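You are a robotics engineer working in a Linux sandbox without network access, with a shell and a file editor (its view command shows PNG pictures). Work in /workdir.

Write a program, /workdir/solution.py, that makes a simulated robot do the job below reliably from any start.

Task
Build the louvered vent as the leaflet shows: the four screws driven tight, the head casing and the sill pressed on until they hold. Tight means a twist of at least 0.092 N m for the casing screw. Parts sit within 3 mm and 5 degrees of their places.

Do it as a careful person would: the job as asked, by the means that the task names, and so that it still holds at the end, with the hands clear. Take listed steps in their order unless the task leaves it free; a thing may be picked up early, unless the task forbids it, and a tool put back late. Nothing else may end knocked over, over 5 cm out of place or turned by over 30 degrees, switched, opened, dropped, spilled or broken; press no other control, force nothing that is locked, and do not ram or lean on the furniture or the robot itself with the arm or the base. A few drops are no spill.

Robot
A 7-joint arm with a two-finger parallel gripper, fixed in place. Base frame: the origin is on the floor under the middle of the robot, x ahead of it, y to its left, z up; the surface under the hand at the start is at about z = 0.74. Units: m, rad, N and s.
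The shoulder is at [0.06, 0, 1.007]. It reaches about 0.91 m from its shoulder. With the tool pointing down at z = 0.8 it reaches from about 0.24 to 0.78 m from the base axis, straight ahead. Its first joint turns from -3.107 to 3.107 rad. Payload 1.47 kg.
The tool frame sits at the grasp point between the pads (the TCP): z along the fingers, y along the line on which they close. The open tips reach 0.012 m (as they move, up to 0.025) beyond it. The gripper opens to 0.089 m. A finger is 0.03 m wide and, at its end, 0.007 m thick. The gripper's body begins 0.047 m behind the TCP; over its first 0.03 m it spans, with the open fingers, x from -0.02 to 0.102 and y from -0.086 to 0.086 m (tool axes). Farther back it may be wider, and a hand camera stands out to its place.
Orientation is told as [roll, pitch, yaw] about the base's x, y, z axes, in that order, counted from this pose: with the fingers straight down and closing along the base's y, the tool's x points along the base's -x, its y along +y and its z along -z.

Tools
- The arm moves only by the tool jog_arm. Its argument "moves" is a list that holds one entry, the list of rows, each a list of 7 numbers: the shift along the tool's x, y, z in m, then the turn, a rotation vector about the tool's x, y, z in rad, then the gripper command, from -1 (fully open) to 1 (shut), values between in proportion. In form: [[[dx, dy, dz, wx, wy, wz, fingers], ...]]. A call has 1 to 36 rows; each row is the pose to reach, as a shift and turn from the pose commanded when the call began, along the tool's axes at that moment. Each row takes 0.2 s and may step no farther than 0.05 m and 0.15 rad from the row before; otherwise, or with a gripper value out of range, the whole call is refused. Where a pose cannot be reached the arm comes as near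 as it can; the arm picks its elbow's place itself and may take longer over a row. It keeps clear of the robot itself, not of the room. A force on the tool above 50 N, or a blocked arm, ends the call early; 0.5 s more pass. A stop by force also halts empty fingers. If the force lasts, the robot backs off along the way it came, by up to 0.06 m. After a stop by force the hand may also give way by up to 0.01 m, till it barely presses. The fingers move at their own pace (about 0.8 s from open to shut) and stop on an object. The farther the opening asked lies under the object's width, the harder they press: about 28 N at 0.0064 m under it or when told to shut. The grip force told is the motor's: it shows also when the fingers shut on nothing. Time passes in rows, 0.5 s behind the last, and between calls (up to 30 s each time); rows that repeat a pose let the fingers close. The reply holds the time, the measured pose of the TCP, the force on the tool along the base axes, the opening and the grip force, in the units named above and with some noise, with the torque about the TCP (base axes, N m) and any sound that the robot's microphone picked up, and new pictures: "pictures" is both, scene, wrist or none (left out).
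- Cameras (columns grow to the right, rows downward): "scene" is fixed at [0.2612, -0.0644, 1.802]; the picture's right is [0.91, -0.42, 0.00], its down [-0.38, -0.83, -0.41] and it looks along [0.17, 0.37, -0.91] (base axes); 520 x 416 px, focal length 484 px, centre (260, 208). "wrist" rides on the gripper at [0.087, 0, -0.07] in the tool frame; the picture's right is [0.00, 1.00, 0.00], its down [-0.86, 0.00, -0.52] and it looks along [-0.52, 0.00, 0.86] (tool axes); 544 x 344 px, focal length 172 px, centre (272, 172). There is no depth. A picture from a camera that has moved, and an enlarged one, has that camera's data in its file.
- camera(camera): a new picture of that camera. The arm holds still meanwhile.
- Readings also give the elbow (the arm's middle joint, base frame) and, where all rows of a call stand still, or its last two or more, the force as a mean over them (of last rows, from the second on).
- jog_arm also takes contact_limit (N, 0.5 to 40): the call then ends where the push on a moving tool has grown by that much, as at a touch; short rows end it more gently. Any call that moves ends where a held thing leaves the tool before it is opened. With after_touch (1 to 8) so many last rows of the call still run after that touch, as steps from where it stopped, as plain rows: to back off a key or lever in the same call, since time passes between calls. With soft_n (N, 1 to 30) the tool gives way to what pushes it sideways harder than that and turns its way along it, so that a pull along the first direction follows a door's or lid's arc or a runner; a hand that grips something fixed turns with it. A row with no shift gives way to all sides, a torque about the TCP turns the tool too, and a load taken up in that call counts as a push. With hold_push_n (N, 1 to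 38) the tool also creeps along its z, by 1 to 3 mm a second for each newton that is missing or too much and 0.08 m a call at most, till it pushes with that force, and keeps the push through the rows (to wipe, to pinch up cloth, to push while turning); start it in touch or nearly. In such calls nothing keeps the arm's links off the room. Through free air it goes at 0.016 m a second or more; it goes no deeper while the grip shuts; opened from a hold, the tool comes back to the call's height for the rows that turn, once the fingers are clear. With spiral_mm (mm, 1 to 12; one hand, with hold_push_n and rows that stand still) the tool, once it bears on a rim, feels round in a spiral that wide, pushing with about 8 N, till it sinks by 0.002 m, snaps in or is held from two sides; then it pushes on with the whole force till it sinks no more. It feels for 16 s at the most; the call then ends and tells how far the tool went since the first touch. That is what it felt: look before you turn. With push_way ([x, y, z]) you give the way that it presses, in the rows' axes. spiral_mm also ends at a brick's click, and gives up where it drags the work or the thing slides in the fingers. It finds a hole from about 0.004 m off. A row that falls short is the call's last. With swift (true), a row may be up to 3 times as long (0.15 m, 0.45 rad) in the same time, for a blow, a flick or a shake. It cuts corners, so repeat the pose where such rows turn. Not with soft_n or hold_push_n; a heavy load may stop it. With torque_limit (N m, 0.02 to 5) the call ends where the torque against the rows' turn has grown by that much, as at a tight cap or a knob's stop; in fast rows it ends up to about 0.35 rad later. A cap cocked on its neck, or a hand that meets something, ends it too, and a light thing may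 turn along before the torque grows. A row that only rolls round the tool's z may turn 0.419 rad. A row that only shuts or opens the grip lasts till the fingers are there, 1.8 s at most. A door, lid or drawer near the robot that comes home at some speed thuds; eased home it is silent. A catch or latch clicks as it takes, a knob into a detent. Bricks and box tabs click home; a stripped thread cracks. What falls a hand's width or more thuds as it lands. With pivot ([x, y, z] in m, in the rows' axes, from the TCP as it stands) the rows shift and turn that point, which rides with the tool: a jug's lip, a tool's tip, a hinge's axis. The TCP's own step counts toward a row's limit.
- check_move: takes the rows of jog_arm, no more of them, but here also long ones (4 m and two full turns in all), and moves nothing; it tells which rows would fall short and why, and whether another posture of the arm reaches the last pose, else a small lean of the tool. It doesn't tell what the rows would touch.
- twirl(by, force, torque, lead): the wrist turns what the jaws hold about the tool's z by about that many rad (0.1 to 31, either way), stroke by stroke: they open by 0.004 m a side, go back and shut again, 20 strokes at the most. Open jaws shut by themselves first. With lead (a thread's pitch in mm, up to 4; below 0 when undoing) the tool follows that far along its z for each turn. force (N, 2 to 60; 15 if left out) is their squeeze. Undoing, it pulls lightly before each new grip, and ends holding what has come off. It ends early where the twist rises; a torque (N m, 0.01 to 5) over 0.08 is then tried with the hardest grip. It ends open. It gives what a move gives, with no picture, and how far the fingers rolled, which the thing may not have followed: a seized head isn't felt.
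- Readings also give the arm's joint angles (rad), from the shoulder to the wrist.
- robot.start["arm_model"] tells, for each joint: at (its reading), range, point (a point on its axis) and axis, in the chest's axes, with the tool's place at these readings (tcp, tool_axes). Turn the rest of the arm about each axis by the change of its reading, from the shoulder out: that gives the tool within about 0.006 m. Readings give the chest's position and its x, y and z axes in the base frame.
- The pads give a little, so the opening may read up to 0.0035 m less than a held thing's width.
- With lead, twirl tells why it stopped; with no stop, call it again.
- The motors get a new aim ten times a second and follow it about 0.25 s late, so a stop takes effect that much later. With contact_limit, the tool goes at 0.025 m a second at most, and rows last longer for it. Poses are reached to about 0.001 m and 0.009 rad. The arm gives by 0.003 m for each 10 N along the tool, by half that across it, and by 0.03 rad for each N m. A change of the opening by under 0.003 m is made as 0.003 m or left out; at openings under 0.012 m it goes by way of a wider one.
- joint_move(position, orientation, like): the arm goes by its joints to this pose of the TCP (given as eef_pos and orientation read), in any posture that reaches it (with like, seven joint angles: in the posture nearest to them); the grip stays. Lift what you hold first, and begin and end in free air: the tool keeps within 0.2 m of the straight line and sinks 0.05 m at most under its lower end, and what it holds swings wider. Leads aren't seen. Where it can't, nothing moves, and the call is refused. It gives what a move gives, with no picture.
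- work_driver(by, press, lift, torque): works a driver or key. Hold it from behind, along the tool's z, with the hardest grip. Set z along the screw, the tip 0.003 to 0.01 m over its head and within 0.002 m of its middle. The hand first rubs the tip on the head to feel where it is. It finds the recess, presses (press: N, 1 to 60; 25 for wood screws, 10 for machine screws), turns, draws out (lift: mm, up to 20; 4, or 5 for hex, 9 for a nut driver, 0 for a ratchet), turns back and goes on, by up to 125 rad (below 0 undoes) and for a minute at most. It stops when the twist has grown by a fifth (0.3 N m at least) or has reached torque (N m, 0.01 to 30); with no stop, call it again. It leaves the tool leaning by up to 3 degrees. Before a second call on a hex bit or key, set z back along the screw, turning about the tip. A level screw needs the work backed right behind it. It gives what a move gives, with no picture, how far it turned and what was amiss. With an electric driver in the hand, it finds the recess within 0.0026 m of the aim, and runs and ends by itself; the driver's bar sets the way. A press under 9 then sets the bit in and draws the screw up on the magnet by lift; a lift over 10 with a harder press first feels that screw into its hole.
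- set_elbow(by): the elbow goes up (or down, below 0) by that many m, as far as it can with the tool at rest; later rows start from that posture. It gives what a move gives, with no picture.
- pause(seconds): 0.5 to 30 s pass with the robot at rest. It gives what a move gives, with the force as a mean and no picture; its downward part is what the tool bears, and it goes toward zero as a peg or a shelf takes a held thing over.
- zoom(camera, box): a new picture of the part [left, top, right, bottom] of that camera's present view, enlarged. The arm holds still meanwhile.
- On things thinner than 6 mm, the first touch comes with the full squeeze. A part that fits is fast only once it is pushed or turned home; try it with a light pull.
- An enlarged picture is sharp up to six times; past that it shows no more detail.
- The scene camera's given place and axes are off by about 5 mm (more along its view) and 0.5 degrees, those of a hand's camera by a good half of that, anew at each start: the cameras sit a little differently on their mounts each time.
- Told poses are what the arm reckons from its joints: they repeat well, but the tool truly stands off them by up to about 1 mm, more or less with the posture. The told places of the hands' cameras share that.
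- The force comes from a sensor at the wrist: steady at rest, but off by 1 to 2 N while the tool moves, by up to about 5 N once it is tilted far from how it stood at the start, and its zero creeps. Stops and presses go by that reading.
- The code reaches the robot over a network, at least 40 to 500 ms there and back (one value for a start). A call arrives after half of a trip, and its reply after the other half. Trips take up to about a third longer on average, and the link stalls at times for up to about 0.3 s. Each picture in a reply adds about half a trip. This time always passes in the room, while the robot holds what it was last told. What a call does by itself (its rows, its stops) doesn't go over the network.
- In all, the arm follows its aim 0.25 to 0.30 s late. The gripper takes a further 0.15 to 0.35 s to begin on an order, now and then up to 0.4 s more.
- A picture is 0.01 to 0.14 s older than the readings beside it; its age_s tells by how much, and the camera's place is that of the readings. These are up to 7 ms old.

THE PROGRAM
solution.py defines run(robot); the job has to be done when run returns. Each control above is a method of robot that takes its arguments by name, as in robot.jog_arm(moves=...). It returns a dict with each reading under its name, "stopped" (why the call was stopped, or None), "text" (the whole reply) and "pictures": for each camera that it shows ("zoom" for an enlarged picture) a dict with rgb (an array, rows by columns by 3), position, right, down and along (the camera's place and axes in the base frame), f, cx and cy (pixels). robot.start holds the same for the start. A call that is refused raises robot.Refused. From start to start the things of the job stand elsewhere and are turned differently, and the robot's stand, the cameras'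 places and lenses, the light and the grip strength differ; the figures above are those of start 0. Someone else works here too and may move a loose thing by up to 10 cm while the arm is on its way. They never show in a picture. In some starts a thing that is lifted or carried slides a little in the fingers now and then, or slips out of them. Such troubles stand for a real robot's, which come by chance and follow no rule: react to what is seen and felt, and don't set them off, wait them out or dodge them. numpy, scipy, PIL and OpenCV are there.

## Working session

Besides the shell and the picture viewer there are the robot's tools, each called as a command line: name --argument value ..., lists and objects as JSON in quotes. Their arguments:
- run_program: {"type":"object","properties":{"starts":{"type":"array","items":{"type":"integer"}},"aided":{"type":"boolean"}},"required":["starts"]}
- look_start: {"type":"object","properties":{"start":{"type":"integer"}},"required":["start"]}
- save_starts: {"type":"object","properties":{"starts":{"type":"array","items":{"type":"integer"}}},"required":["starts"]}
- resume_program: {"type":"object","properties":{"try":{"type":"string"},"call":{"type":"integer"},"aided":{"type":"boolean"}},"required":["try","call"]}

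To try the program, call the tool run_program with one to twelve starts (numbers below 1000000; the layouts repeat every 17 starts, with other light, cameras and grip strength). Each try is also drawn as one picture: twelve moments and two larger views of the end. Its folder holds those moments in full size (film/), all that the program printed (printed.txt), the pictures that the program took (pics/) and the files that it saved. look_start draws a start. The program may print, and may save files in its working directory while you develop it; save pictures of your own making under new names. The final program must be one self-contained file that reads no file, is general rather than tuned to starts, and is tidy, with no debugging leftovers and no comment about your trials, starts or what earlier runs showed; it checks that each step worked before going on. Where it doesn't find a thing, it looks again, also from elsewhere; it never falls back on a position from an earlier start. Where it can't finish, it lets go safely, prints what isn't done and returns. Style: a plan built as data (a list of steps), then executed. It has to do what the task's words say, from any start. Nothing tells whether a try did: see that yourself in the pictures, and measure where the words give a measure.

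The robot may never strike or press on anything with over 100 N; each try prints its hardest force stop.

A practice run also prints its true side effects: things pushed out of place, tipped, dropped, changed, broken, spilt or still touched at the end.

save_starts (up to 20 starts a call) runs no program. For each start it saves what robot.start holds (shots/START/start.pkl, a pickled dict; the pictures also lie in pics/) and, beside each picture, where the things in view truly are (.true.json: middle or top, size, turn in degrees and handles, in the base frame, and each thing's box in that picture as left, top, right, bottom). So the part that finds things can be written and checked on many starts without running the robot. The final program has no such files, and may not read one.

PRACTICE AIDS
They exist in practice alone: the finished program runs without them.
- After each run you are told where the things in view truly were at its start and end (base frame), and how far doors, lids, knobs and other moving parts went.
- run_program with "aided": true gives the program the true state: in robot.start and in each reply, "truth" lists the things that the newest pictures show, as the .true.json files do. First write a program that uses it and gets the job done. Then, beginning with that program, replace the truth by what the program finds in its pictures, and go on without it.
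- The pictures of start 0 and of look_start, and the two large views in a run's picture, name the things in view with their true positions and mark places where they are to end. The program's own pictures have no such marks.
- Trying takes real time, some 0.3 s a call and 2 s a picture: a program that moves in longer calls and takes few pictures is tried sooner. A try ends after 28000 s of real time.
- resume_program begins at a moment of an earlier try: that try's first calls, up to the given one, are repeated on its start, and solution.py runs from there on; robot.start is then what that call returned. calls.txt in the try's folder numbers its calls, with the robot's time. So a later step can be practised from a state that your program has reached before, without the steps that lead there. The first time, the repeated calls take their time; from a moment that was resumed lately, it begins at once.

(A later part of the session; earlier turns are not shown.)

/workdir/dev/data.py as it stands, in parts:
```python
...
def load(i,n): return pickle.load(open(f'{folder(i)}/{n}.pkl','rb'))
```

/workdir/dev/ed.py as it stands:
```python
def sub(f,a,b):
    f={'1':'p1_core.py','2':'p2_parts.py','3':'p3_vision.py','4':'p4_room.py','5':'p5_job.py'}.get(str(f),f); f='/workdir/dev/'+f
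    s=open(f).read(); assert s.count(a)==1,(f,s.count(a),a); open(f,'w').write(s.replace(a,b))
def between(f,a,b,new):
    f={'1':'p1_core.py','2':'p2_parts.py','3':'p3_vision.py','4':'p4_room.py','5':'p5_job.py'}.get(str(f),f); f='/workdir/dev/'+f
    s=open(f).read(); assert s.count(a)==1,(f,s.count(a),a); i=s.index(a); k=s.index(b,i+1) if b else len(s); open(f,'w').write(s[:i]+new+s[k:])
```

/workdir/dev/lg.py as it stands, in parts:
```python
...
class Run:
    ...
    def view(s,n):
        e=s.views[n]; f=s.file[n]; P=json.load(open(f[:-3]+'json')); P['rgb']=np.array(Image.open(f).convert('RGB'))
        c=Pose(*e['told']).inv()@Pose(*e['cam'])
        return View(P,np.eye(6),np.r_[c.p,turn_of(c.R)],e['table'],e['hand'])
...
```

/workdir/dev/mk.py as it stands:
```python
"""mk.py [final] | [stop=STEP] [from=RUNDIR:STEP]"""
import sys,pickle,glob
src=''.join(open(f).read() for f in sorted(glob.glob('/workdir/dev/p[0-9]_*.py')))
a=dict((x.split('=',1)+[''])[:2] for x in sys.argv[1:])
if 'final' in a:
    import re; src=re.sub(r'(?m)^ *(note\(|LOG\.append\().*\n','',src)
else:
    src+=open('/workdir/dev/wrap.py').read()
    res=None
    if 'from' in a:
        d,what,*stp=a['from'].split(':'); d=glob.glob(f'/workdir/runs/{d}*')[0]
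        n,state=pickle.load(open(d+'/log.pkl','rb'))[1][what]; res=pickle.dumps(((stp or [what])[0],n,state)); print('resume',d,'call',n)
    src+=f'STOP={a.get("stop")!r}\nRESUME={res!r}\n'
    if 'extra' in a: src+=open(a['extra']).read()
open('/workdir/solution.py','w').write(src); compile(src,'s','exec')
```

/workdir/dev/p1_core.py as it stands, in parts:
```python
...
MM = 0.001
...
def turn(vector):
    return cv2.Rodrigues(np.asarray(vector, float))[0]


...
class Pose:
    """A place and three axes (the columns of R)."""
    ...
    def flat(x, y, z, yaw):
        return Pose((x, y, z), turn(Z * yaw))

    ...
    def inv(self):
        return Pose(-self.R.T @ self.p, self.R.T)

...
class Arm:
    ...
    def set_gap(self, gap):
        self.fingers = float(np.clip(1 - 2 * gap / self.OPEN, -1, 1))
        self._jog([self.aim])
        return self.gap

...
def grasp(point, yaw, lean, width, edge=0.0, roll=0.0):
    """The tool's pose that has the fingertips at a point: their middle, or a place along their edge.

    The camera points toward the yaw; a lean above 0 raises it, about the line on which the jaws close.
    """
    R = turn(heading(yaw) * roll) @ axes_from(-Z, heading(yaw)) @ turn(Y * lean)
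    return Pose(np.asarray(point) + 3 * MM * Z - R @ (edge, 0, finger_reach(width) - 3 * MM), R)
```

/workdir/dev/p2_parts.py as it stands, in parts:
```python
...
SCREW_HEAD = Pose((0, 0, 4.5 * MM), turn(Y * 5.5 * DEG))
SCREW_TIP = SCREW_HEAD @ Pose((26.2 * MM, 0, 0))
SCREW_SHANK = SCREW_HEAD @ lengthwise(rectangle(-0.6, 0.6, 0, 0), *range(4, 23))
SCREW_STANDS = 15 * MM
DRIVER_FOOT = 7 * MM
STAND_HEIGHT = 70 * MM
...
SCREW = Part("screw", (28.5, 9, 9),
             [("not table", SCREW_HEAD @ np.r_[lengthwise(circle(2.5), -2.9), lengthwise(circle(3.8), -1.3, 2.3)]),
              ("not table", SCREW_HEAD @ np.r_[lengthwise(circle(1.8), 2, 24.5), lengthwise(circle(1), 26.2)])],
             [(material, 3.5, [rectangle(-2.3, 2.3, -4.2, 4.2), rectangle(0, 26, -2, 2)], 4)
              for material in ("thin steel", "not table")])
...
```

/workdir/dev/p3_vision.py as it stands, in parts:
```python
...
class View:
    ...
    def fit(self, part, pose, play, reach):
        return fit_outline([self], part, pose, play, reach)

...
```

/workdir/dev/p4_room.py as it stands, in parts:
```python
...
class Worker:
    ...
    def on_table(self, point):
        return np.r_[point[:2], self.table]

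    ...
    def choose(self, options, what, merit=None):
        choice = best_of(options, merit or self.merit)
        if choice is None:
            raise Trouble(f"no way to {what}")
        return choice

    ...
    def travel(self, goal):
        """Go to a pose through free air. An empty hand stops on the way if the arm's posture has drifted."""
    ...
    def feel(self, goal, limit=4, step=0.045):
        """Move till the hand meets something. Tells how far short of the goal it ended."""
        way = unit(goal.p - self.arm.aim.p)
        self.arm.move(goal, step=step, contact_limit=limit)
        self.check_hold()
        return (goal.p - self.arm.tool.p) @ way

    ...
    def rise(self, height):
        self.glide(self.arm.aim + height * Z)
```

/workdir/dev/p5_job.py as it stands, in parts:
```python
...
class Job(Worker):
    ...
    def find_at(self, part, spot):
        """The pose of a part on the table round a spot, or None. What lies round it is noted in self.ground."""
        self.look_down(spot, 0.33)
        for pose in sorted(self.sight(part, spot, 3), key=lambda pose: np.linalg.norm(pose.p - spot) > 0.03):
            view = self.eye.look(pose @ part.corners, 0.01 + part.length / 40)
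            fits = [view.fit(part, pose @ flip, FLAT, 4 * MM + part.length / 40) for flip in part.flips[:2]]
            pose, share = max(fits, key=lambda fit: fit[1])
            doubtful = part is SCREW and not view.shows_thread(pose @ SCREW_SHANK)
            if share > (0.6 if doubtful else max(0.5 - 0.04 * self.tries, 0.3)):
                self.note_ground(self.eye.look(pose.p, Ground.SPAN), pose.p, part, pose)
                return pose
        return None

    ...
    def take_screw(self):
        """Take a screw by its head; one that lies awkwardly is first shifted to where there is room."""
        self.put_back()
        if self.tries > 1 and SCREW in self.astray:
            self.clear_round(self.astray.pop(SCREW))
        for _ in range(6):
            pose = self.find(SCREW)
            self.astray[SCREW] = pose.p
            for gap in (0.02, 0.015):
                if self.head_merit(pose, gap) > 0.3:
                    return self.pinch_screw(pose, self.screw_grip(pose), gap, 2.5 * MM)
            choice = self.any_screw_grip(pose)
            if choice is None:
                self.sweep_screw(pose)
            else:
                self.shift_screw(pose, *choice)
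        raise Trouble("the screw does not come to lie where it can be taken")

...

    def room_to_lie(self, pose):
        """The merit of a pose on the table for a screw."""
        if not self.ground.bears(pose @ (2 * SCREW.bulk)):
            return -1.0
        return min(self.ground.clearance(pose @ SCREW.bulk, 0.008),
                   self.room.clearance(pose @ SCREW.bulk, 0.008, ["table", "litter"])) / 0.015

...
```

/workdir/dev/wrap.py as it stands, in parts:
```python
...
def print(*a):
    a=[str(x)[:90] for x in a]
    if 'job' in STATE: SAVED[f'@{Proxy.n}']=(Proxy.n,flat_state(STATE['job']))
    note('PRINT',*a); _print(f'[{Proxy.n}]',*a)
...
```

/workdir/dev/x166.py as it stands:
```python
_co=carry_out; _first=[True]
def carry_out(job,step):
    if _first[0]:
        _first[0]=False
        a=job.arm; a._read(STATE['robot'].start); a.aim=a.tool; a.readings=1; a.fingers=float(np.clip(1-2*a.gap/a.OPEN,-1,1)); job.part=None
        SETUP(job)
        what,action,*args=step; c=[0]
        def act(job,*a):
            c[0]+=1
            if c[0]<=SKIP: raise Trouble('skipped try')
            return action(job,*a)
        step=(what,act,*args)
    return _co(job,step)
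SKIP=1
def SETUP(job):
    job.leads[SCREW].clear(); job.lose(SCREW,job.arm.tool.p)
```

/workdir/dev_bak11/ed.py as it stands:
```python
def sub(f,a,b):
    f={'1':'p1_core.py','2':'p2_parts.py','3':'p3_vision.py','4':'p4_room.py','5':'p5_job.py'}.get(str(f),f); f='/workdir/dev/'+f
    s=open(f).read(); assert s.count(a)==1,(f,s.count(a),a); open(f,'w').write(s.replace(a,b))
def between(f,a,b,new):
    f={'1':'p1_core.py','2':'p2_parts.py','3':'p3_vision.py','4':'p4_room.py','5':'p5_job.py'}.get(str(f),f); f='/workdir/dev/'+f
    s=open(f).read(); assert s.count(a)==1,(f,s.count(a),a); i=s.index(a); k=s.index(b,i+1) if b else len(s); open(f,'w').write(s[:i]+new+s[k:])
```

View /workdir/pics/a.png

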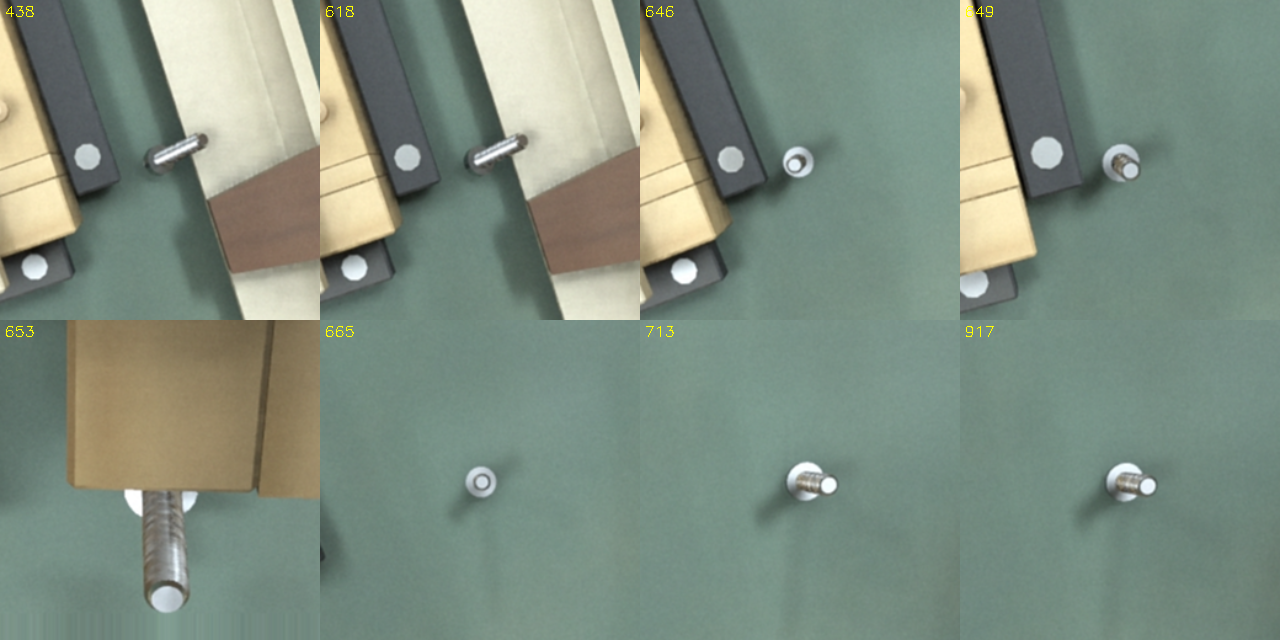

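```bash
cd /workdir/dev; cat p4_room.py
```

```text
# ---------------------------------------------------------------- the hand in the room

TABLE = 0.74
LITTER = 31
SLIDE = 22 * MM
RISES = (0, 0.075, 0.1, 0.125, 0.15, 0.18, 0.21, 0.25, 0.3, 0.36, 0.44)
FLAT = (20 * MM, 20 * MM, 0, 0, 0, 0.3)
ANYHOW = (3 * MM, 3 * MM, 3 * MM, 0.1, 0.1, 0.1)
STANDING = (5 * MM, 5 * MM, MM, 0.02, 0.02, 0.2)


class Ground:
    """What lies on the table round a point, from a picture taken above it.

    known: the corners of convex things that are left out of it.
    """

    SPAN = 0.16

    def __init__(self, view, middle, known, span=SPAN):
        self.middle, self.span, self.eye = middle + 3 * MM * Z, span, view.camera.p
        table = view.flatten(view.likeness("table"), self.middle, span, MM)[0]
        free = np.uint8(cv2.medianBlur(table, 3) > 0.2)
        self.table = cv2.morphologyEx(free, cv2.MORPH_OPEN, np.ones((5, 5), np.uint8))
        for corners in known:
            hull = cv2.convexHull(np.int32(self._cells(self._shadows(corners)[0]) + 0.5))
            cv2.fillConvexPoly(free, hull, 1)
            cv2.polylines(free, [hull], True, 1, thickness=4)
        self.open = cv2.distanceTransform(cv2.medianBlur(free, 9), cv2.DIST_L2, 5) * MM
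        if self.table.any():
            cv2.fillConvexPoly(self.table, cv2.convexHull(cv2.findNonZero(self.table)), 1)
            free |= 1 - cv2.erode(self.table, np.ones((5, 5), np.uint8))
        self.distance = cv2.distanceTransform(free, cv2.DIST_L2, 5) * MM

    def _shadows(self, points):
        """Where on the table some points show in the picture, and how much enlarged."""
        scale = (self.eye[2] - self.middle[2]) / np.maximum(self.eye[2] - points[:, 2], MM)
        return self.eye + (points - self.eye) * scale[:, None], scale

    def _cells(self, points):
        return (points - self.middle)[:, :2] / MM + int(self.span / MM)

    def bears(self, points):
        return View.sample(self.table, self._cells(points)[None]).all()

    def shows_empty(self, points, radii):
        """Which spheres the camera has seen through, down to the table or to a known thing."""
        shadows, scale = self._shadows(points)
        return View.sample(self.open, self._cells(shadows)[None])[0] > (radii + 3 * MM) * scale

    def clearance(self, points, radii):
        beside = View.sample(self.distance, self._cells(points)[None])[0]
        above = np.maximum(0, points[:, 2] - self.middle[2] + (3 - LITTER) * MM)
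        return (np.hypot(beside, above) - radii).min()


class Room:
    """The table and the things on it, as boxes: x, y and z limits (mm) in the axes of a pose."""

    def __init__(self):
        self.things = {}
        self.put("robot", Pose(), (-100, 110, -100, 100, 0, 1080))
        for name, top in (("table", 0), ("litter", LITTER), ("unseen", 270)):
            self.put(name, Pose(TABLE * Z), (-2000, 2000, -2000, 2000, -500, top))

    def put(self, name, pose, *boxes):
        low, high = np.reshape(boxes, (-1, 1, 3, 2)).transpose(3, 0, 1, 2) * MM
        self.things[name] = (pose, (low + high) / 2, (high - low) / 2)

    def drop(self, name):
        self.things.pop(name, None)

    @contextmanager
    def having(self, name, pose, *boxes):
        """Count a thing in for a while."""
        self.put(name, pose, *boxes)
        try:
            yield
        finally:
            self.drop(name)

    def low_boxes(self):
        """The corners of each box that stands less than a hand high on the table."""
        signs = np.array([(x, y, z) for x in (-1, 1) for y in (-1, 1) for z in (-1, 1)])
        boxes = [pose @ (middle + signs * half) for pose, middles, halves in self.things.values()
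                 for middle, half in zip(middles, halves)]
        return [corners for corners in boxes if np.abs(corners[:, 2] - TABLE).max() < 0.1]

    def depths(self, view, names):
        """For each pixel of a view, the depth of the nearest of the things whose names begin in some ways."""
        depth = np.full(view.depth.shape, 9.0, np.float32)
        rays = view.ray(np.dstack(np.indices(depth.shape)[::-1]))
        for name, (pose, middles, halves) in self.things.items():
            if name.startswith(names) and not name.startswith(("litter", "robot", "leaflet")):
                slopes = np.float32(1 / (rays @ pose.R + 1e-9)).transpose(2, 0, 1).copy()
                for middle, half in zip(np.float32(middles - pose.local(view.camera.p)), np.float32(halves)):
                    reach, spread = middle[0, :, None, None] * slopes, half[0, :, None, None] * np.abs(slopes)
                    near, far = (reach - spread).max(0), (reach + spread).min(0)
                    depth = np.where((0 < near) & (near < far), np.minimum(depth, near), depth)
        return depth

    def distances(self, points, skip=(), only=""):
        """How far some points are from the things. skip and only hold beginnings of their names."""
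        least = np.full(len(points), np.inf)
        for name, (pose, middles, halves) in self.things.items():
            if name.startswith(only) and not name.startswith(tuple(skip)):
                out = np.abs(pose.local(points) - middles) - halves
                apart = np.linalg.norm(np.maximum(out, 0), axis=-1) + np.minimum(out.max(-1), 0)
                least = np.minimum(least, apart.min(0))
        return least

    def clearance(self, points, radii=0, skip=(), only=""):
        return (self.distances(np.atleast_2d(points), skip, only) - radii).min()


def best_of(options, merit):
    """From (cost, option) pairs, the option with the most merit for its cost; None if none has any."""
    best, most = None, -np.inf
    for cost, option in sorted(options, key=lambda pair: pair[0]):
        if 1 - cost <= most:
            break
        worth = merit(option)
        if worth > 0 and worth - cost > most:
            best, most = option, worth - cost
    return best


def ring(radius, count):
    """No offset, and then some level ones round it."""
    return [np.zeros(3), *(radius * heading(2 * np.pi * k / count) for k in range(count))]


def spiral(spacing, count):
    """Level offsets that cover a disc evenly, from its middle outward."""
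    return [0.55 * spacing * np.sqrt(k) * heading(2.4 * k) for k in range(count)]


class Worker:
    """Moves, looks, takes and lets go.

    hold is the pose of the held part in the tool's axes; source is its pose and its ground when it was taken.
    leads are the places at which parts were seen, and astray the place at which each was last lost.
    """

    def __init__(self, robot):
        self.arm = Arm(robot)
        self.eye = Eye(self.arm)
        self.room = Room()
        self.table = TABLE
        self.leads = defaultdict(list)
        self.part = self.hold = self.source = self.grip_gap = self.ground = None
        self.astray, self.tried = {}, []
        self.faults = Trouble, robot.Refused, ValueError, cv2.error

    def on_table(self, point):
        return np.r_[point[:2], self.table]

    def _spheres(self, pose, q, gap):
        """The hand, the held part, and the outer forearm wherever the arm may choose to put its elbow."""
        _, shoulder, _, elbow, _, wrist, _ = self.arm.model.forward(q)[1]
        elbows = [wrist + turn(unit(wrist - shoulder) * swing) @ (elbow - wrist) for swing in (-0.6, 0, 0.6)]
        hand, forearm = hand_spheres(gap), np.vstack([np.linspace(wrist, end, 7)[:5] for end in elbows])
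        forearm = forearm[np.linalg.norm((forearm - shoulder)[:, :2], axis=1) > 0.2]
        load = self.hold @ self.part.bulk if self.part else np.empty((0, 3))
        return (np.r_[pose @ hand[:, :3], forearm, pose @ load],
                np.r_[hand[:, 3], np.full(len(forearm), 0.06), np.zeros(len(load))])

    def room_for(self, points, radii, skip=()):
        """The room that some spheres leave to the known things, and to the small ones on the table."""
        if self.ground is None or "litter" in skip:
            return self.room.clearance(points, radii, skip), np.inf
        unseen = ~self.ground.shows_empty(points, radii)
        things = min(self.room.clearance(points, radii, ["litter", "leaflet", *skip]),
                     self.room.clearance(points, np.where(unseen, radii, -1), only="leaflet"))
        return things, self.ground.clearance(points, radii)

    def clearance(self, pose, q=None):
        q = self.arm.model.posture(pose) if q is None else q
        return -1.0 if q is None else min(self.room_for(*self._spheres(pose, q, self.arm.gap)))

    def merit(self, pose, gap=None, skip=(), margin=0.01):
        """1 for a pose that is easy to reach and well clear of things, 0 or less for one that won't do."""
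        q = self.arm.model.posture(pose) if pose.z[2] < -0.3 else None
        ease = self.arm.model.ease(q)
        if ease <= 0:
            return -1.0
        things, litter = self.room_for(*self._spheres(pose, q, gap or self.arm.gap), skip)
        return min(1.0, ease / 0.35, things / margin, litter / (3 * MM))

    def nearness(self, goal, start=None):
        """1 if the joints need not turn on the way to a pose, and the less the more they do."""
        q = self.arm.q if start is None else self.arm.model.posture(start)
        return np.exp(-np.abs(self.arm.model.posture(goal) - q).sum() / 20)

    def choose(self, options, what, merit=None):
        choice = best_of(options, merit or self.merit)
        if choice is None:
            raise Trouble(f"no way to {what}")
        return choice

    def untried(self, grip):
        """Whether a grip is unlike those that have failed in this step."""
        return not any(np.all(np.less(grip.gap_to(tried), (0.012, 0.3))) for tried in self.tried)

    def glide(self, *poses, **options):
        try:
            self.arm.glide(poses, **options)
        finally:
            self.check_hold()

    def travel(self, goal):
        """Go to a pose through free air. An empty hand stops on the way if the arm's posture has drifted."""
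        way = self._way_to(goal)
        if self.part:
            return self.glide(*way, goal)
        self.glide(*way)
        for _ in range(5):
            postures = self.arm.unwinding()
            if not len(postures):
                break
            if min(self.clearance(self.arm.model.forward(q)[0], q) for q in postures) > 0.025:
                self.arm.unwind()
                break
            higher = self.arm.raised(self.arm.aim, self.arm.aim.p[2] + 0.06)
            if min(self.merit(higher), self.merit(higher.toward(self.arm.aim, 0.5))) <= 0:
                break
            self.glide(higher)
        if max(self.arm.aim.gap_to(goal)) > 2 * MM:
            self.glide(*self._way_to(goal), goal)

    def _way_to(self, goal):
        """A safe way to a place above a pose: a direct one, else by way of a place high up before the robot."""
        start, model = self.arm.aim, self.arm.model
        if self.clearance(goal) < 0:
            raise Trouble("there is no room for the hand")
        for margin in (SLIDE if self.part else 15 * MM, 8 * MM):
            way = self._direct_way(start, goal, margin)
            if way:
                return way
            hub = self.on_table(model.shoulder) + 0.42 * heading(model.outward((start.p + goal.p) / 2)) + 0.36 * Z
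            for stop in (Pose(hub, start.R), Pose(hub, goal.R), Pose(hub, start.toward(goal, 0.5).R)):
                if self.merit(stop) > 0.3:
                    legs = self._direct_way(start, stop, margin), self._direct_way(stop, goal, margin)
                    if all(legs):
                        return [*legs[0], stop, *legs[1]]
        raise Trouble("no free way for the arm")

    def _direct_way(self, start, goal, margin):
        """The lowest way from above one pose to above another that keeps a margin, or None."""
        ends = self.clearance(start), self.clearance(goal)
        need = np.clip(min(ends) - 2 * MM, 3 * MM, margin)
        for level, rise in product((True, False) if self.part else (False,), RISES):
            for way in self.arm.routes(start, goal, self.table + rise, level):
                legs = (start.toward(way[0], 0.5), goal.toward(way[-1], 0.5))
                if (all(self.clearance(pose) >= need for pose in way)
                        and all(self.clearance(leg) > min(need, end - MM) for leg, end in zip(legs, ends))):
                    return way
        return None

    def look_down(self, target, distance, yaw=None, slant=0.0):
        """Bring the camera over a target, as near as can be to the way asked."""
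        yaw = self.arm.model.outward(target) if yaw is None else yaw
        options = [(abs(swing) / 3 + abs(tip) + 2 * more,
                    self.eye.aimed(target, yaw + swing, slant + tip, distance + more))
                   for swing in (0, 0.4, -0.4, 0.8, -0.8, 1.4, -1.4) for tip in (0, 0.15, -0.15, 0.3, 0.5)
                   for more in (0, 0.06, 0.12)]
        self.travel(self.choose(options, "look there"))

    def feel(self, goal, limit=4, step=0.045):
        """Move till the hand meets something. Tells how far short of the goal it ended."""
        way = unit(goal.p - self.arm.aim.p)
        self.arm.move(goal, step=step, contact_limit=limit)
        self.check_hold()
        return (goal.p - self.arm.tool.p) @ way

    def shut_on(self, part, hold, width, leeway):
        """Shut the fingers, and tell whether they hold something of about a width."""
        before = self.arm.gap
        if abs(self.arm.set_gap(0) - width) < leeway:
            self.part, self.hold, self.grip_gap = part, hold, self.arm.gap
            self.source = self.arm.tool @ hold, self.ground
            return True
        note("   closed to", self.arm.gap * 1000)
        self.arm.set_gap(before)
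        return False

    def check_hold(self):
        """Tell from the opening whether the held part is still there."""
        if self.part and "left the tool" in (self.arm.reply["stopped"] or ""):
            self.arm.set_gap(0)
        if self.part and self.arm.gap < min(0.4 * self.grip_gap, self.grip_gap - 2 * MM):
            lost, self.part = self.part, None
            self.lose(lost, self.arm.tool @ self.hold @ lost.middle)
            raise Trouble(f"the {lost.name} slipped out of the fingers")

    def lose(self, part, point):
        self.astray[part] = self.on_table(point)
        self.leads[part].insert(0, self.astray[part])

    def note_ground(self, view, spot, part, pose):
        """Note what lies on the table round a spot, beside a part and the known things."""
        self.ground = Ground(view, spot, self.room.low_boxes() + [pose @ corners for _, corners in part.pieces])

    def decoys(self, points, alike):
        """Which points lie in mid-air, in known things that look like a part, or where the leaflet may show it."""
        heights = points[:, 2] - self.table
        printed = (self.room.things["leaflet"][0].local(points)[:, 1] > 0) & (heights > 0.02)
        return printed | (heights > 0.1) | (self.room.distances(points, only=alike) < MM)

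    def survey(self, part, spot, alike, guesses):
        """Look at a spot from four sides for a part that lies anyhow. Gives its pose, or None."""
        outward, views = self.arm.model.outward(spot), []
        self.ground = None
        self.arm.set_gap(0.085)
        for swing, slant in ((0, 35), (80, 35), (-80, 35), (0, 0)):
            self.look_down(spot + 0.03 * Z, 0.3, outward + swing * DEG, slant * DEG)
            views.append(self.eye.look(spot + 0.03 * Z, 0.085 + part.half[0]))
        ways = [flat for _, flat in views[-1].search(part.faces, spot, 0.2, 3 * MM)] if part.faces else []
        ways = [flat for flat in ways if not self.decoys((flat @ part.middle)[None], "frame")]
        lookout = Lookout(views, part, self.room, alike)
        pose, score = lookout.find(spot, 0.15, lambda points: self.decoys(points, alike), guesses)
        if part.faces:
            ways += part.restings(pose, self.table)
        fits = [fit_outline(views, part, way, ANYHOW, 4 * MM) for way in (pose, *ways)]
        pose, share = max(fits, key=lambda fit: fit[1] + 0.04 * fit[0].z[2])
        note("   FITS", [f"{fit[1]:.2f} {fit[0].z[2]:.1f}" for fit in fits])
        note("   SURVEY", part.name, score, share, self.frame.local(pose @ part.middle) * 1000, self.frame.R.T @ pose.R)
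        LOG.append(dict(kind="fallen", n=Proxy.n, part=part.name, pose=PP(pose), spot=spot, state=flat_state(self)))
        if score < 0.25 or part.faces and share < 0.1:
            return None
        self.note_ground(views[-1], spot, part, pose)
        return pose

    def find_astray(self, part, where, alike, guesses):
        """The pose of a part that was dropped. If it is not where it fell, the places round about are searched."""
        for offset in ring(0.18, 6):
            spot = where + offset
            for _ in range(3):
                pose = self.survey(part, spot, alike, guesses)
                if pose is None:
                    break
                spot, before = self.on_table(pose @ part.middle), spot
                if np.linalg.norm(spot - before) < 0.075:
                    self.astray[part] = spot
                    return pose
        raise Trouble(f"the {part.name} was not found again")

    def room_to_take(self, grip, gap):
        """The merit of a grip that the hand reaches along its fingers."""
        worth = 1.0
        for back in (0, 0.015, 0.04):
            if worth > 0:
                worth = min(worth, self.merit(grip - back * grip.z, gap, margin=1.5 * MM))
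        return worth

    def ways_out(self, start):
        """Paths of the tool that draw the held part along its own plane, one end tipped up or not, and then up."""
        pose = start @ self.hold
        body, paths = pose @ self.part.corners, [[start + 3 * MM * Z]]
        for way in [pose.R @ unit(way) for way in product((-1, 0, 1), [0], (-1, 0, 1)) if any(way)]:
            if way[2] > -0.2:
                paths += [[start + far * way] for far in (0.02, 0.045, 0.075, 0.11)]
            if abs(way[2]) < 0.4:
                heel = Pose(body[np.argmin(body @ (way + 0.1 * Z))])
                for tip in (turn(angle * unit(np.cross(way, Z))) for angle in (0.3, 0.55)):
                    tipped = heel @ Pose(2 * MM * Z, tip) @ heel.inv() @ start
                    paths += [[tipped, tipped + far * tip @ way] for far in (0.03, 0.07)]
        paths = [[start, *path, path[-1] + 0.075 * Z] for path in paths]
        return [path for path in paths if all(self.arm.model.posture(pose) is not None for pose in path[1:])]

    def draw_out(self, unloaded):
        """Lift the held part clear of what it lies among. A snag is not forced."""
        hand = hand_spheres(self.arm.gap)
        points = np.r_[self.hold @ self.part.grid(7 * MM), hand[:, :3]]
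        radii = np.r_[np.zeros(len(points) - len(hand)), hand[:, 3]]

        def rubbing(path):
            total = 0.0
            for first, last in pairwise(path):
                distance, angle = first.gap_to(last)
                for share in np.linspace(1, 0, 1 + int((distance + angle / 20) / 0.006), endpoint=False):
                    apart = self.room.distances(first.toward(last, share) @ points, ["litter", "leaflet"])
                    total += np.maximum(0, radii - apart).sum()
                total += distance / 2 + angle / 10
            return total

        def fresh(path):
            return not any(np.all(np.less(pose.gap_to(snag), (6 * MM, 0.1))) for pose in path[1:] for snag in snags)

        trail, snags, bearable = [self.arm.aim], [], np.inf
        while len(snags) < 8:
            path = min(filter(fresh, self.ways_out(trail[-1])), key=rubbing, default=None)
            if path is None or rubbing(path) > bearable:
                break
            bearable = min(bearable, rubbing(path) + 0.15)
            note("   draw out", [(self.frame.R.T @ (p.p - trail[-1].p) * 1000, round(trail[-1].gap_to(p)[1], 2)) for p in path[1:]], rubbing(path), self.arm.force - unloaded)
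            for goal in path[1:]:
                strain = max(0, (self.arm.force - unloaded) @ unit(goal.p - self.arm.aim.p))
                if self.feel(goal, 3.5 + strain) > 3 * MM:
                    snags.append(goal)
                    self.feel(trail[-1] + 0.1 * MM * Z)
                    break
                trail.append(goal)
            else:
                return
        for back in trail[-2::-1]:
            self.feel(back)
        self.let_go(self.grip_gap + 9 * MM)
        self.glide(self.arm.aim - 0.04 * self.arm.aim.z)
        raise Trouble("the part is caught where it lies")

    def gauge(self, place):
        """Touch the held part down at a pose where it will rest, to learn how far it has slid in the fingers."""
        goal = place @ self.hold.inv()
        self.glide(goal + SLIDE * Z)
        slid = self.feel(goal - 4 * MM * Z, 3, 3 * MM) - 4 * MM
        self.hold = (goal + slid * Z).inv() @ place
        self.rise(4 * MM)

    def lay_down(self, pose, gap):
        """Lower the held part toward a pose till it touches, let go, and draw the fingers back."""
        goal = pose @ self.hold.inv()
        self.travel(goal + min(SLIDE, self.part.height) * Z)
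        self.feel(goal - 3 * MM * Z, 2.5, 2 * MM)
        self.let_go(gap)
        self.glide(self.arm.aim + 0.01 * Z - 0.035 * self.arm.aim.z)

    def drag(self, part, pose, normal, shifts, freedom):
        """Slide a part with the fingertips on its upper face, to where it has more freedom.

        shifts: (cost, point of the touch, shift) to choose from.
        """
        body, down = pose @ part.grid(6 * MM), -unit(normal + Z)
        least = np.minimum(self.room_for(body, 0), 0) - 2 * MM

        def merit(option):
            touch, shift = option
            if any(np.any(self.room_for(body + share * shift, 0) < least) for share in np.linspace(0.2, 1, 5)):
                return -1.0
            worth = min(self.merit(touch + share * shift, MM, margin=2 * MM) for share in (0, 0.5, 1))
            return worth > 0 and worth * freedom(shift)

        options = []
        for (cost, point, shift), turned in product(shifts, np.arange(4) * np.pi / 2):
            touch = Pose(point - (finger_reach(0) + 3 * MM) * down, axes_from(down, heading(pose.yaw + turned)))
            options.append((cost + np.linalg.norm(shift) + 0.05 * abs(np.sin(turned)), (touch, shift)))
        touch, shift = self.choose(options, f"take or shift the {part.name}", merit)
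        note("   DRAG", self.frame.R.T @ shift * 1000, merit((touch, shift)))
        self.arm.set_gap(0)
        with self.room.having("stray", pose, part.box):
            self.travel(touch - 0.03 * touch.z)
        self.feel(touch + 8 * MM * touch.z, 2, 3 * MM)
        self.arm.move(self.arm.aim + shift, step=4 * MM, hold_push_n=4, push_way=(touch.R.T @ -normal).tolist())
        self.arm.ease_off(0.04)
        self.astray[part] = self.on_table(pose @ part.middle + shift)

    def let_go(self, gap):
        self.part = None
        self.arm.set_gap(gap)

    def rise(self, height):
        self.glide(self.arm.aim + height * Z)
```

```bash
cd /workdir/dev; sed -n 1,250p p3_vision.py
```

```text
# ---------------------------------------------------------------- pictures

def camera_of(picture):
    return Pose(picture["position"], np.column_stack([picture["right"], picture["down"], picture["along"]]))


def tones(rgb):
    red, green, blue = np.log(cv2.GaussianBlur(rgb.astype(np.float32), (0, 0), 0.7) + 4).transpose(2, 0, 1)
    return np.dstack([red - green, blue - green, green])


def table_tone(rgb):
    """The commonest tone among the greenish pixels."""
    pixels = tones(rgb).reshape(-1, 3)
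    pixels = pixels[(pixels[:, 0] < -0.02) & (pixels[:, 0] + pixels[:, 1] < -0.15) & (pixels[:, 2] > 3.8)]
    if len(pixels) < 2000:
        raise Trouble("the table is not in view")
    tone = np.median(pixels, 0)
    for _ in range(5):
        tone = np.median(pixels[np.linalg.norm(pixels[:, :2] - tone[:2], axis=1) < 0.06], 0)
    return tone


def nudge(pose, change):
    """A pose shifted along and turned about its own axes."""
    return pose @ Pose(change[:3], turn(change[3:]))


class View:
    """A picture, with the means to find things in it."""

    def __init__(self, picture, levers, errors, table, hand):
        self.rgb, self.told, self.levers = picture["rgb"], camera_of(picture), levers
        self.camera = self.corrected(errors)
        self.f, self.centre = picture["f"], np.array([picture["cx"], picture["cy"]]) - 0.5
        self.tones = tones(self.rgb) - np.float32(table)
        self.depth = np.full(self.rgb.shape[:2], 9.0, np.float32)
        self.open = np.zeros(self.rgb.shape[:2], np.float32)
        self.open[4:-4, 4:-4] = 1
        for corners in hand:
            cv2.fillConvexPoly(self.open, cv2.convexHull(np.int32(self.project(corners))), 0)

    def corrected(self, errors):
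        return nudge(self.told, errors @ self.levers)

    def project(self, points, camera=None):
        local = (camera or self.camera).local(points)
        return self.centre + self.f * local[..., :2] / np.maximum(local[..., 2:], 1e-3)

    def shows(self, points):
        """Which of the points lie in the picture, and not behind the hand or a known thing."""
        points = np.atleast_2d(points)
        pixels = self.project(points)[None]
        before = self.camera.local(points)[:, 2] < self.sample(self.depth, pixels)[0] + 3 * MM
        return before & (self.sample(self.open, pixels)[0] > 0.9)

    def pixel_size(self, points):
        return self.camera.local(points)[..., 2] / self.f

    def ray(self, pixel):
        """The way in which a pixel looks, per metre of depth."""
        return np.insert((pixel - self.centre) / self.f, 2, 1, axis=-1) @ self.camera.R.T

    def at_height(self, pixel, z):
        ray = self.ray(pixel)
        return self.camera.p + ray * (z - self.camera.p[2]) / ray[2]

    def likeness(self, material):
        """How much each pixel looks like a material, from 0 to 1. A burnt-out colour is only a bound."""
        if material.startswith("not "):
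            return 1 - self.likeness(material[4:])
        tone, hue, light = MATERIALS[material]
        off = (self.tones - np.float32(tone)) / np.float32([hue, hue, light])
        off[..., 0] = np.where(self.rgb[..., 0] > 243, np.maximum(off[..., 0], 0), off[..., 0])
        off[..., 1] = np.where(self.rgb[..., 1] > 243, np.minimum(off[..., 1], 0), off[..., 1])
        return np.exp(-0.5 * (off ** 2).sum(-1))

    @staticmethod
    def sample(image, pixels, border=cv2.BORDER_CONSTANT):
        return cv2.remap(image, pixels.astype(np.float32), None, cv2.INTER_LINEAR, borderMode=border)

    def flatten(self, image, middle, span, step):
        """An image as seen from straight above, on the level of a point, and the points of its cells."""
        ticks = np.arange(-int(span / step), int(span / step) + 1) * step
        points = middle + ticks[None, :, None] * X + ticks[:, None, None] * Y
        blur = 0.4 * step / max(self.pixel_size(middle), 1e-6)
        if 0.5 < blur < 10:
            image = cv2.GaussianBlur(image, (0, 0), blur)
        return self.sample(image, self.project(points)), points

    def _flat_likeness(self, material, middle, span, step):
        """A likeness from above. "not ..." is anything but that material, "thin ..." its narrow stretches."""
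        kind, _, name = material.rpartition(" ")
        flat = self.flatten(self.likeness(name), middle, span, step)[0]
        if kind == "thin":
            disc = cv2.getStructuringElement(cv2.MORPH_ELLIPSE, (2 * int(5 * MM / step) + 1,) * 2)
            return flat - cv2.morphologyEx(cv2.blur(flat, (3, 3)), cv2.MORPH_OPEN, disc)
        return -flat if kind == "not" else flat

    def search(self, faces, middle, span, step, count=1, spacing=0.03):
        """The best (score, pose) for a set of top faces that lie on the level of middle."""
        flats = [self._flat_likeness(material, middle + height * MM * Z, span, step)
                 for material, height, _, _ in faces]
        points = self.flatten(self.tones, middle, span, step)[1]
        radius = max(np.linalg.norm(np.vstack(outlines), axis=1).max() + margin * MM
                     for _, _, outlines, margin in faces)
        half = int(radius / step) + 2
        best, best_yaw = np.full(flats[0].shape, -9.0), np.zeros(flats[0].shape)
        for yaw in np.linspace(0, 2 * np.pi, int(np.clip(3 * radius / step, 36, 120)), endpoint=False):
            score = 0
            for flat, (_, _, outlines, margin) in zip(flats, faces):
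                inside = np.zeros((2 * half + 1, 2 * half + 1), np.uint8)
                for outline in outlines:
                    corners = outline @ turn(Z * yaw)[:2, :2].T / step + half
                    cv2.fillPoly(inside, [np.int32(corners * 16 + 0.5)], 1, shift=4)
                around = (cv2.distanceTransform(1 - inside, cv2.DIST_L2, 3) <= margin * MM / step) & (inside == 0)
                score = score + cv2.filter2D(flat, -1, np.float32(inside / inside.sum() - around / around.sum()),
                                             borderType=cv2.BORDER_CONSTANT) / len(faces)
            best_yaw[score > best] = yaw
            best = np.maximum(best, score)
        found = []
        for _ in range(count):
            cell = np.unravel_index(best.argmax(), best.shape)
            found.append((best[cell], Pose.flat(*points[cell], best_yaw[cell])))
            best[np.linalg.norm(points - points[cell], axis=-1) < spacing] = -9
        return found

    def _outline(self, part, pose):
        """For each piece and hole: its material, points on its outline, and the way out of the material."""
        rims = [(*piece, 1) for piece in part.pieces] + [(*hole, -1) for hole in part.holes]
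        pixels = [self.project(pose @ corners) for _, corners, _ in rims]
        hulls = [cv2.convexHull(np.float32(p), returnPoints=False).ravel() for p in pixels]
        for i, (material, corners, side) in enumerate(rims):
            points, normals = [], []
            for a, b in zip(hulls[i], np.roll(hulls[i], -1)):
                way = pixels[i][b] - pixels[i][a]
                length = np.linalg.norm(way)
                count = int(np.clip(length / 5, 1, 300))
                points.append(corners[a] + np.outer((np.arange(count) + 0.5) / count, corners[b] - corners[a]))
                normals.append(np.tile(side * np.array([way[1], -way[0]]) / max(length, 1e-9), (count, 1)))
            points, normals = np.vstack(points), np.vstack(normals)
            keep = self.shows(pose @ points)
            for j, (other, _) in enumerate(part.pieces):
                if j != i and side > 0 and (other == material or j > i):
                    rim = np.float32(pixels[j][hulls[j]])
                    keep &= [cv2.pointPolygonTest(rim, tuple(p), True) < -1 for p in self.project(pose @ points)]
            if keep.any():
                yield material, points[keep], normals[keep]

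    def _falls(self, likeness, pixels, normals, reach):
        """Where the likeness falls most along each normal (px), and by how much."""
        ticks = np.arange(-reach - 4, reach + 5)
        profile = self.sample(likeness, pixels[:, None] + ticks[:, None] * normals[:, None], cv2.BORDER_REPLICATE)
        fall = ndimage.correlate1d(profile, [0.2, 0.4, 0.4, 0, -0.4, -0.4, -0.2], axis=1)[:, 3:-3]
        ticks, rows = ticks[3:-3], np.arange(len(fall))
        peak = 1 + (fall * (1 - 0.3 * (ticks / reach) ** 2))[:, 1:-1].argmax(1)
        left, middle, right = (fall[rows, peak + k] for k in (-1, 0, 1))
        between = np.clip(0.5 * (right - left) / np.maximum(2 * middle - left - right, 1e-3), -1, 1)
        return ticks[peak] + between, middle

    def edges(self, part, pose, within):
        """For points on a part's outline: their normals, where their edges show, the pixel size, the contrast."""
        for material, points, normals in self._outline(part, pose):
            pixels, scale = self.project(pose @ points), self.pixel_size(pose @ points)
            offsets, falls = self._falls(self.likeness(material), pixels, normals,
                                         int(np.clip(max(within, MM) / np.median(scale), 3, 60)))
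            yield points, normals, pixels + offsets[:, None] * normals, scale, falls

    def fit(self, part, pose, play, reach):
        return fit_outline([self], part, pose, play, reach)

    def hole(self, place, diameter, reach):
        """The pixel of a dark round hole in a level face, near a place; None if there is none."""
        step, radius = diameter / 24, 12
        flat, points = self.flatten(np.exp(self.tones[..., 2]), place, reach + diameter, step)
        ticks = np.arange(-2 * radius, 2 * radius + 1)
        apart = np.hypot(ticks[None], ticks[:, None])
        inner, outer = apart < 0.75 * radius, (apart > 1.2 * radius) & (apart < 1.6 * radius)
        rim = cv2.erode(cv2.blur(flat, (5, 5)), np.uint8(outer))
        contrast = rim - cv2.filter2D(flat, -1, np.float32(inner / inner.sum()))
        contrast = contrast[2 * radius:-2 * radius, 2 * radius:-2 * radius]
        row, column = np.unravel_index(contrast.argmax(), contrast.shape)
        window = np.s_[row:row + len(ticks), column:column + len(ticks)]
        bright, dark = np.median(flat[window][outer]), np.median(flat[window][inner])
        if contrast.max() < 0.2 * bright or dark >= 0.65 * bright:
            return None
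        weight = np.clip(2 * (bright - flat[window]) / (bright - dark) - 0.5, 0, 1) * (apart < 1.4 * radius)
        if not 0.6 < weight.sum() / (np.pi * radius ** 2) < 1.35:
            return None
        return self.project(np.tensordot(weight, points[window], 2) / weight.sum())

    def shows_thread(self, points):
        """Whether some points show as mottled steel."""
        pixels = self.project(points)[None]
        return (self.sample(self.likeness("steel"), pixels).mean() > 0.25
                and self.sample(self.tones, pixels)[..., 2].std() > 0.07)

    def point(self, side, place, *reaches):
        """The tip of an upright pointed bar on the level of a place, and how clearly it shows.

        side: the bar's outline, by height above the tip and half width.
        reaches: how far from the place to search, along the line of sight and across it.
        """
        sight = place - self.camera.p
        step, way = 0.2 * MM, unit(sight * (1, 1, 0))
        side = side * (sight @ way, -sight[2]) / (-sight[2] - side[:, :1])
        half = int(side.max() / step) + 1
        along, across = (np.arange(-int(reach / step) - half, int(reach / step) + half + 1) * step for reach in reaches)
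        points = place + along[:, None, None] * way + across[None, :, None] * np.cross(Z, way)
        flat = np.exp(self.sample(self.tones[..., 2], self.project(points), cv2.BORDER_REPLICATE))
        slope = np.clip(np.gradient(flat, axis=1) / (0.05 * np.percentile(flat, 80)), -1, 1)
        scores = []
        for sign, start in product((1, -1), range(len(side) - 1)):
            line = np.zeros((2 * half + 1, 2 * half + 1), np.float32)
            cv2.line(line, *np.int32(side[start:start + 2, ::-1] * (sign, 1) / step + half + 0.5), 1, 2)
            scores.append(cv2.filter2D(sign * slope, -1, line / line.sum()))
        score = (np.mean(scores, 0) + np.min(scores, 0))[half:-half, half:-half].ravel() / 2
        points = points[half:-half, half:-half].reshape(-1, 3)
        score *= self.shows(points)
        best = np.argmax(score - 5 * np.linalg.norm(points - place, axis=1))
        return points[best], score[best]


def fit_outline(views, part, pose, play, reach):
    """Fit a part's outline, found within reach (m). play: how far it may be off in each of six ways.

    The outline may show a little swollen or shrunk. Gives the pose, and the share that was found
    of those stretches of the outline that tell the worst seen way.
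    """
    play = np.array(play, float)
    free = np.flatnonzero(play)
    amounts, start = np.zeros(len(free) + 1), pose

    def posed(amounts):
        change = np.zeros(6)
        change[free] = amounts[:-1] * play[free]
        return nudge(start, change)

    def misses(amounts):
        trial = posed(amounts)
        pixels = np.vstack([view.project(trial @ points) for view, (points, *_) in found])
        return (((pixels - targets) * normals).sum(1) + 0.5 * amounts[-1]) * scale / slack

    for within in (reach, 0.7 * reach, 0.4 * reach, 0.2 * reach, 0):
        found = [(view, edges) for view in views for edges in view.edges(part, pose, within)]
        if not found:
            return start, 0.0
        _, normals, targets, scale, falls = map(np.concatenate, zip(*(edges for _, edges in found)))
```

```bash
cd /workdir; cat > dev/t91.py <<'E'
__name__='x'; exec(open('/workdir/dev/lg.py').read())
ON=Pose((0, 0, 2.9 * MM), turn(Y * -np.pi / 2)) @ SCREW_HEAD.inv()
import os
rows=[]
for d in sorted(glob.glob('/workdir/runs/*/log.pkl')):
    name=d.split('/')[-2]
    if int(name.split('_')[0])<96: continue
    try: r=Run(name)
    except Exception as e: continue
    fs=[e for e in r.log if e['kind']=='fit' and e['part']=='screw']
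    i=0
    while i+1<len(fs):
        a,b=fs[i],fs[i+1]
        if a['n']!=b['n']: i+=1; continue
        i+=2
        best=max(a['share'],b['share'])
        if best>0.6 and np.random.rand()>0.1: continue
        try: v=r.view(a['n'])
        except Exception: continue
        k=[k for k in a if k not in('kind','n','part','out','share')]
        p=Pose(*a['pose'])
        o,s=v.fit(SCREW,p@ON,(0,5*MM,5*MM,0,0,0),4*MM)
        rows.append((s,best,name,a['n']))
rows.sort(reverse=True)
print(len(rows))
for x in rows[:45]: print('%.2f %.2f %s %d'%x)
E
python3 - <<'E'
import pickle
l=pickle.load(open('/workdir/runs/118_start166/log.pkl','rb'))[0]
print([e for e in l if e['kind']=='fit'][0].keys())
E
time python3 dev/t91.py
```

```text
dict_keys(['kind', 'step', 'part', 'pose', 'out', 'play', 'reach', 'share', 'held', 'levers', 'q', 'n', 'cam', 'told', 'table', 'hand', 'truth'])
85
1.00 0.21 118_start166 879
1.00 0.39 118_start166 649
1.00 0.21 118_start166 713
1.00 0.18 118_start166 917
1.00 0.12 118_start166 723
1.00 0.12 118_start166 665
1.00 0.15 118_start166 860
1.00 0.22 118_start166 646
0.80 0.93 104_start146 298
0.79 0.96 104_start140 413
0.79 0.97 098_start127 316
0.78 1.00 108_start152 356
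0.78 0.95 104_start144 403
0.76 1.00 108_start154 420
0.76 1.00 104_start141 379
0.76 1.00 098_start123 358
0.76 1.00 114_start172 494
0.76 1.00 108_start153 267
0.76 1.00 108_start157 347
0.73 0.95 098_start126 284
0.71 1.00 108_start156 471
0.71 0.31 118_start166 515
0.71 0.34 118_start166 618
0.70 0.38 118_start166 438
0.69 0.80 108_start154 373
0.68 0.86 104_start150 392
0.68 1.00 108_start157 310
0.67 1.00 098_start125 415
0.67 1.00 104_start147 377
0.67 1.00 098_start123 271
0.65 0.17 118_start166 582
0.61 0.27 118_start166 443
0.60 0.23 118_start166 531
0.54 0.19 118_start166 490
0.53 0.24 118_start166 475
0.53 0.27 118_start166 565
0.50 0.40 114_start165 442
0.50 0.40 114_start165 334
0.45 0.45 114_start166 374
0.43 0.88 114_start165 355
0.43 0.35 108_start160 403
0.43 0.41 118_start166 912
0.43 0.39 098_start127 297
0.43 0.42 104_start140 373
0.41 0.40 104_start140 310
real	0m6.906s
user	0m6.657s
sys	0m0.084s
```

```bash
cd /workdir/dev; cp -r /workdir/dev /workdir/dev_bak12 2>/dev/null; grep -n "def grasp" -A16 p1_core.py; cat > e_.py <<'E'
from ed import *
sub(2,'''SCREW_STANDS = 15 * MM
''','''SCREW_UPENDED = Pose((0, 0, 2.9 * MM), turn(Y * -np.pi / 2)) @ SCREW_HEAD.inv()
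SCREW_STANDS = 15 * MM
''')
sub(5,'''            pose, share = max(fits, key=lambda fit: fit[1])
            doubtful''','''            if part is SCREW:
                upended, share = view.fit(SCREW, pose @ SCREW_UPENDED, (0, 5 * MM, 5 * MM, 0, 0, 0), 4 * MM)
                fits.append((upended, share - 0.25))
            pose, share = max(fits, key=lambda fit: fit[1])
            doubtful''')
sub(5,'''            self.astray[SCREW] = pose.p
            for gap''','''            self.astray[SCREW] = self.on_table(pose.p)
            if pose.x[2] > 0.9:
                self.topple_screw(self.on_table(pose @ SCREW_TIP.p))
                continue
            for gap''')
sub(5,'''    def room_to_lie(self, pose):''','''    def topple_screw(self, spot):
        """Push over a screw that stands on its head."""
        def stroke(bed):
            return [grasp(bed @ (way, 0, 0.018), bed.yaw + np.pi / 2, 0, 0) for way in (-0.016, 0.008)]

        def merit(bed):
            worth = min(self.merit(tool, MM, ["table"]) for tool in stroke(bed))
            return worth * np.clip(self.room_to_lie(bed + 0.01 * bed.x), 0.2, 1)

        beds = [(0, Pose.flat(*spot, yaw)) for yaw in np.arange(12) * np.pi / 6]
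        start, end = stroke(self.choose(beds, "push the screw over", merit))
        self.arm.set_gap(0)
        self.travel(start + 0.02 * Z)
        self.feel(start, 3)
        self.feel(end, 3)
        self.leads[SCREW].insert(0, self.on_table(end.p))
        self.rise(0.03)

    def room_to_lie(self, pose):''')
E
python3 e_.py; python3 mk.py "from=114_start166:stand screw 4" "stop=drive screw 1" extra=x166.py
```

```text
338:def grasp(point, yaw, lean, width, edge=0.0, roll=0.0):
339-    """The tool's pose that has the fingertips at a point: their middle, or a place along their edge.
340-
341-    The camera points toward the yaw; a lean above 0 raises it, about the line on which the jaws close.
342-    """
343-    R = turn(heading(yaw) * roll) @ axes_from(-Z, heading(yaw)) @ turn(Y * lean)
344-    return Pose(np.asarray(point) + 3 * MM * Z - R @ (edge, 0, finger_reach(width) - 3 * MM), R)
resume /workdir/runs/114_start166 call 395
```

resume_program --try "113_start166" --call 392

```text
start 166: the program ran to its end; ended at 906 s after 173 calls; force stops 0; side effects: none; picture: runs/119_start166/film.png
truly, at the start (base frame, m): louver slat middle [0.055, 0.479, 0.774], turned 45.0 degrees; louver slat middle [0.075, 0.499, 0.774], turned 45.0 degrees; louver slat middle [0.095, 0.519, 0.774], turned 45.0 degrees; louver slat middle [0.115, 0.539, 0.774], turned 45.0 degrees; louver slat middle [0.134, 0.559, 0.774], turned 45.0 degrees; louver slat middle [0.154, 0.578, 0.774], turned 45.0 degrees; louver slat middle [0.174, 0.598, 0.774], turned 45.0 degrees; louver slat middle [0.194, 0.618, 0.774], turned 45.0 degrees; louver slat middle [0.214, 0.638, 0.774], turned 45.0 degrees; side casing middle [0.254, 0.204, 0.746], turned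 -48.0 degrees; side casing middle [0.3, 0.302, 0.746], turned -46.0 degrees; head casing middle [0.48, 0.165, 0.755], turned -45.0 degrees; dark sill middle [0.551, 0.045, 0.753], turned -39.0 degrees; casing screw middle [0.452, 0.055, 0.743], turned -36.0 degrees; casing screw middle [0.495, 0.087, 0.743], turned -98.0 degrees; electric cross screwdriver middle [0.629, 0.278, 0.899], turned -55.0 degrees
truly, at the end (base frame, m): louver slat middle [0.313, 0.472, 0.767], turned -45.0 degrees; louver slat middle [0.471, 0.313, 0.767], turned -45.0 degrees; louver slat middle [0.451, 0.333, 0.767], turned -45.0 degrees; louver slat middle [0.432, 0.354, 0.767], turned -45.0 degrees; louver slat middle [0.412, 0.373, 0.767], turned -45.0 degrees; louver slat middle [0.392, 0.393, 0.767], turned -45.0 degrees; louver slat middle [0.372, 0.412, 0.767], turned -45.0 degrees; louver slat middle [0.352, 0.432, 0.767], turned -45.0 degrees; louver slat middle [0.332, 0.452, 0.767], turned -45.0 degrees; side casing middle [0.444, 0.445, 0.796], turned -45.0 degrees; side casing middle [0.339, 0.34, 0.796], turned 135.0 degrees; head casing middle [0.275, 0.268, 0.755], turned 48.0 degrees; dark sill middle [0.542, 0.054, 0.753], turned -38.0 degrees; casing screw middle [0.518, 0.371, 0.803], turned 109.0 degrees; casing screw middle [0.265, 0.415, 0.803], turned 42.0 degrees; casing screw middle [0.414, 0.266, 0.803], turned -23.0 degrees
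truly, parts that move: way bar (green end pushed in: it drives in; red: o slides from -5 (shut) to 5 (open) mm: 5 at the start, 5 to 5 on the way, 5 at the end
[395] stand screw 4: skipped try
[443] stand screw 4: no screw was found
[479] stand screw 4: no way to push the screw over
[494] stand screw 4: the head casing slipped out of the fingers
[568] exit
```

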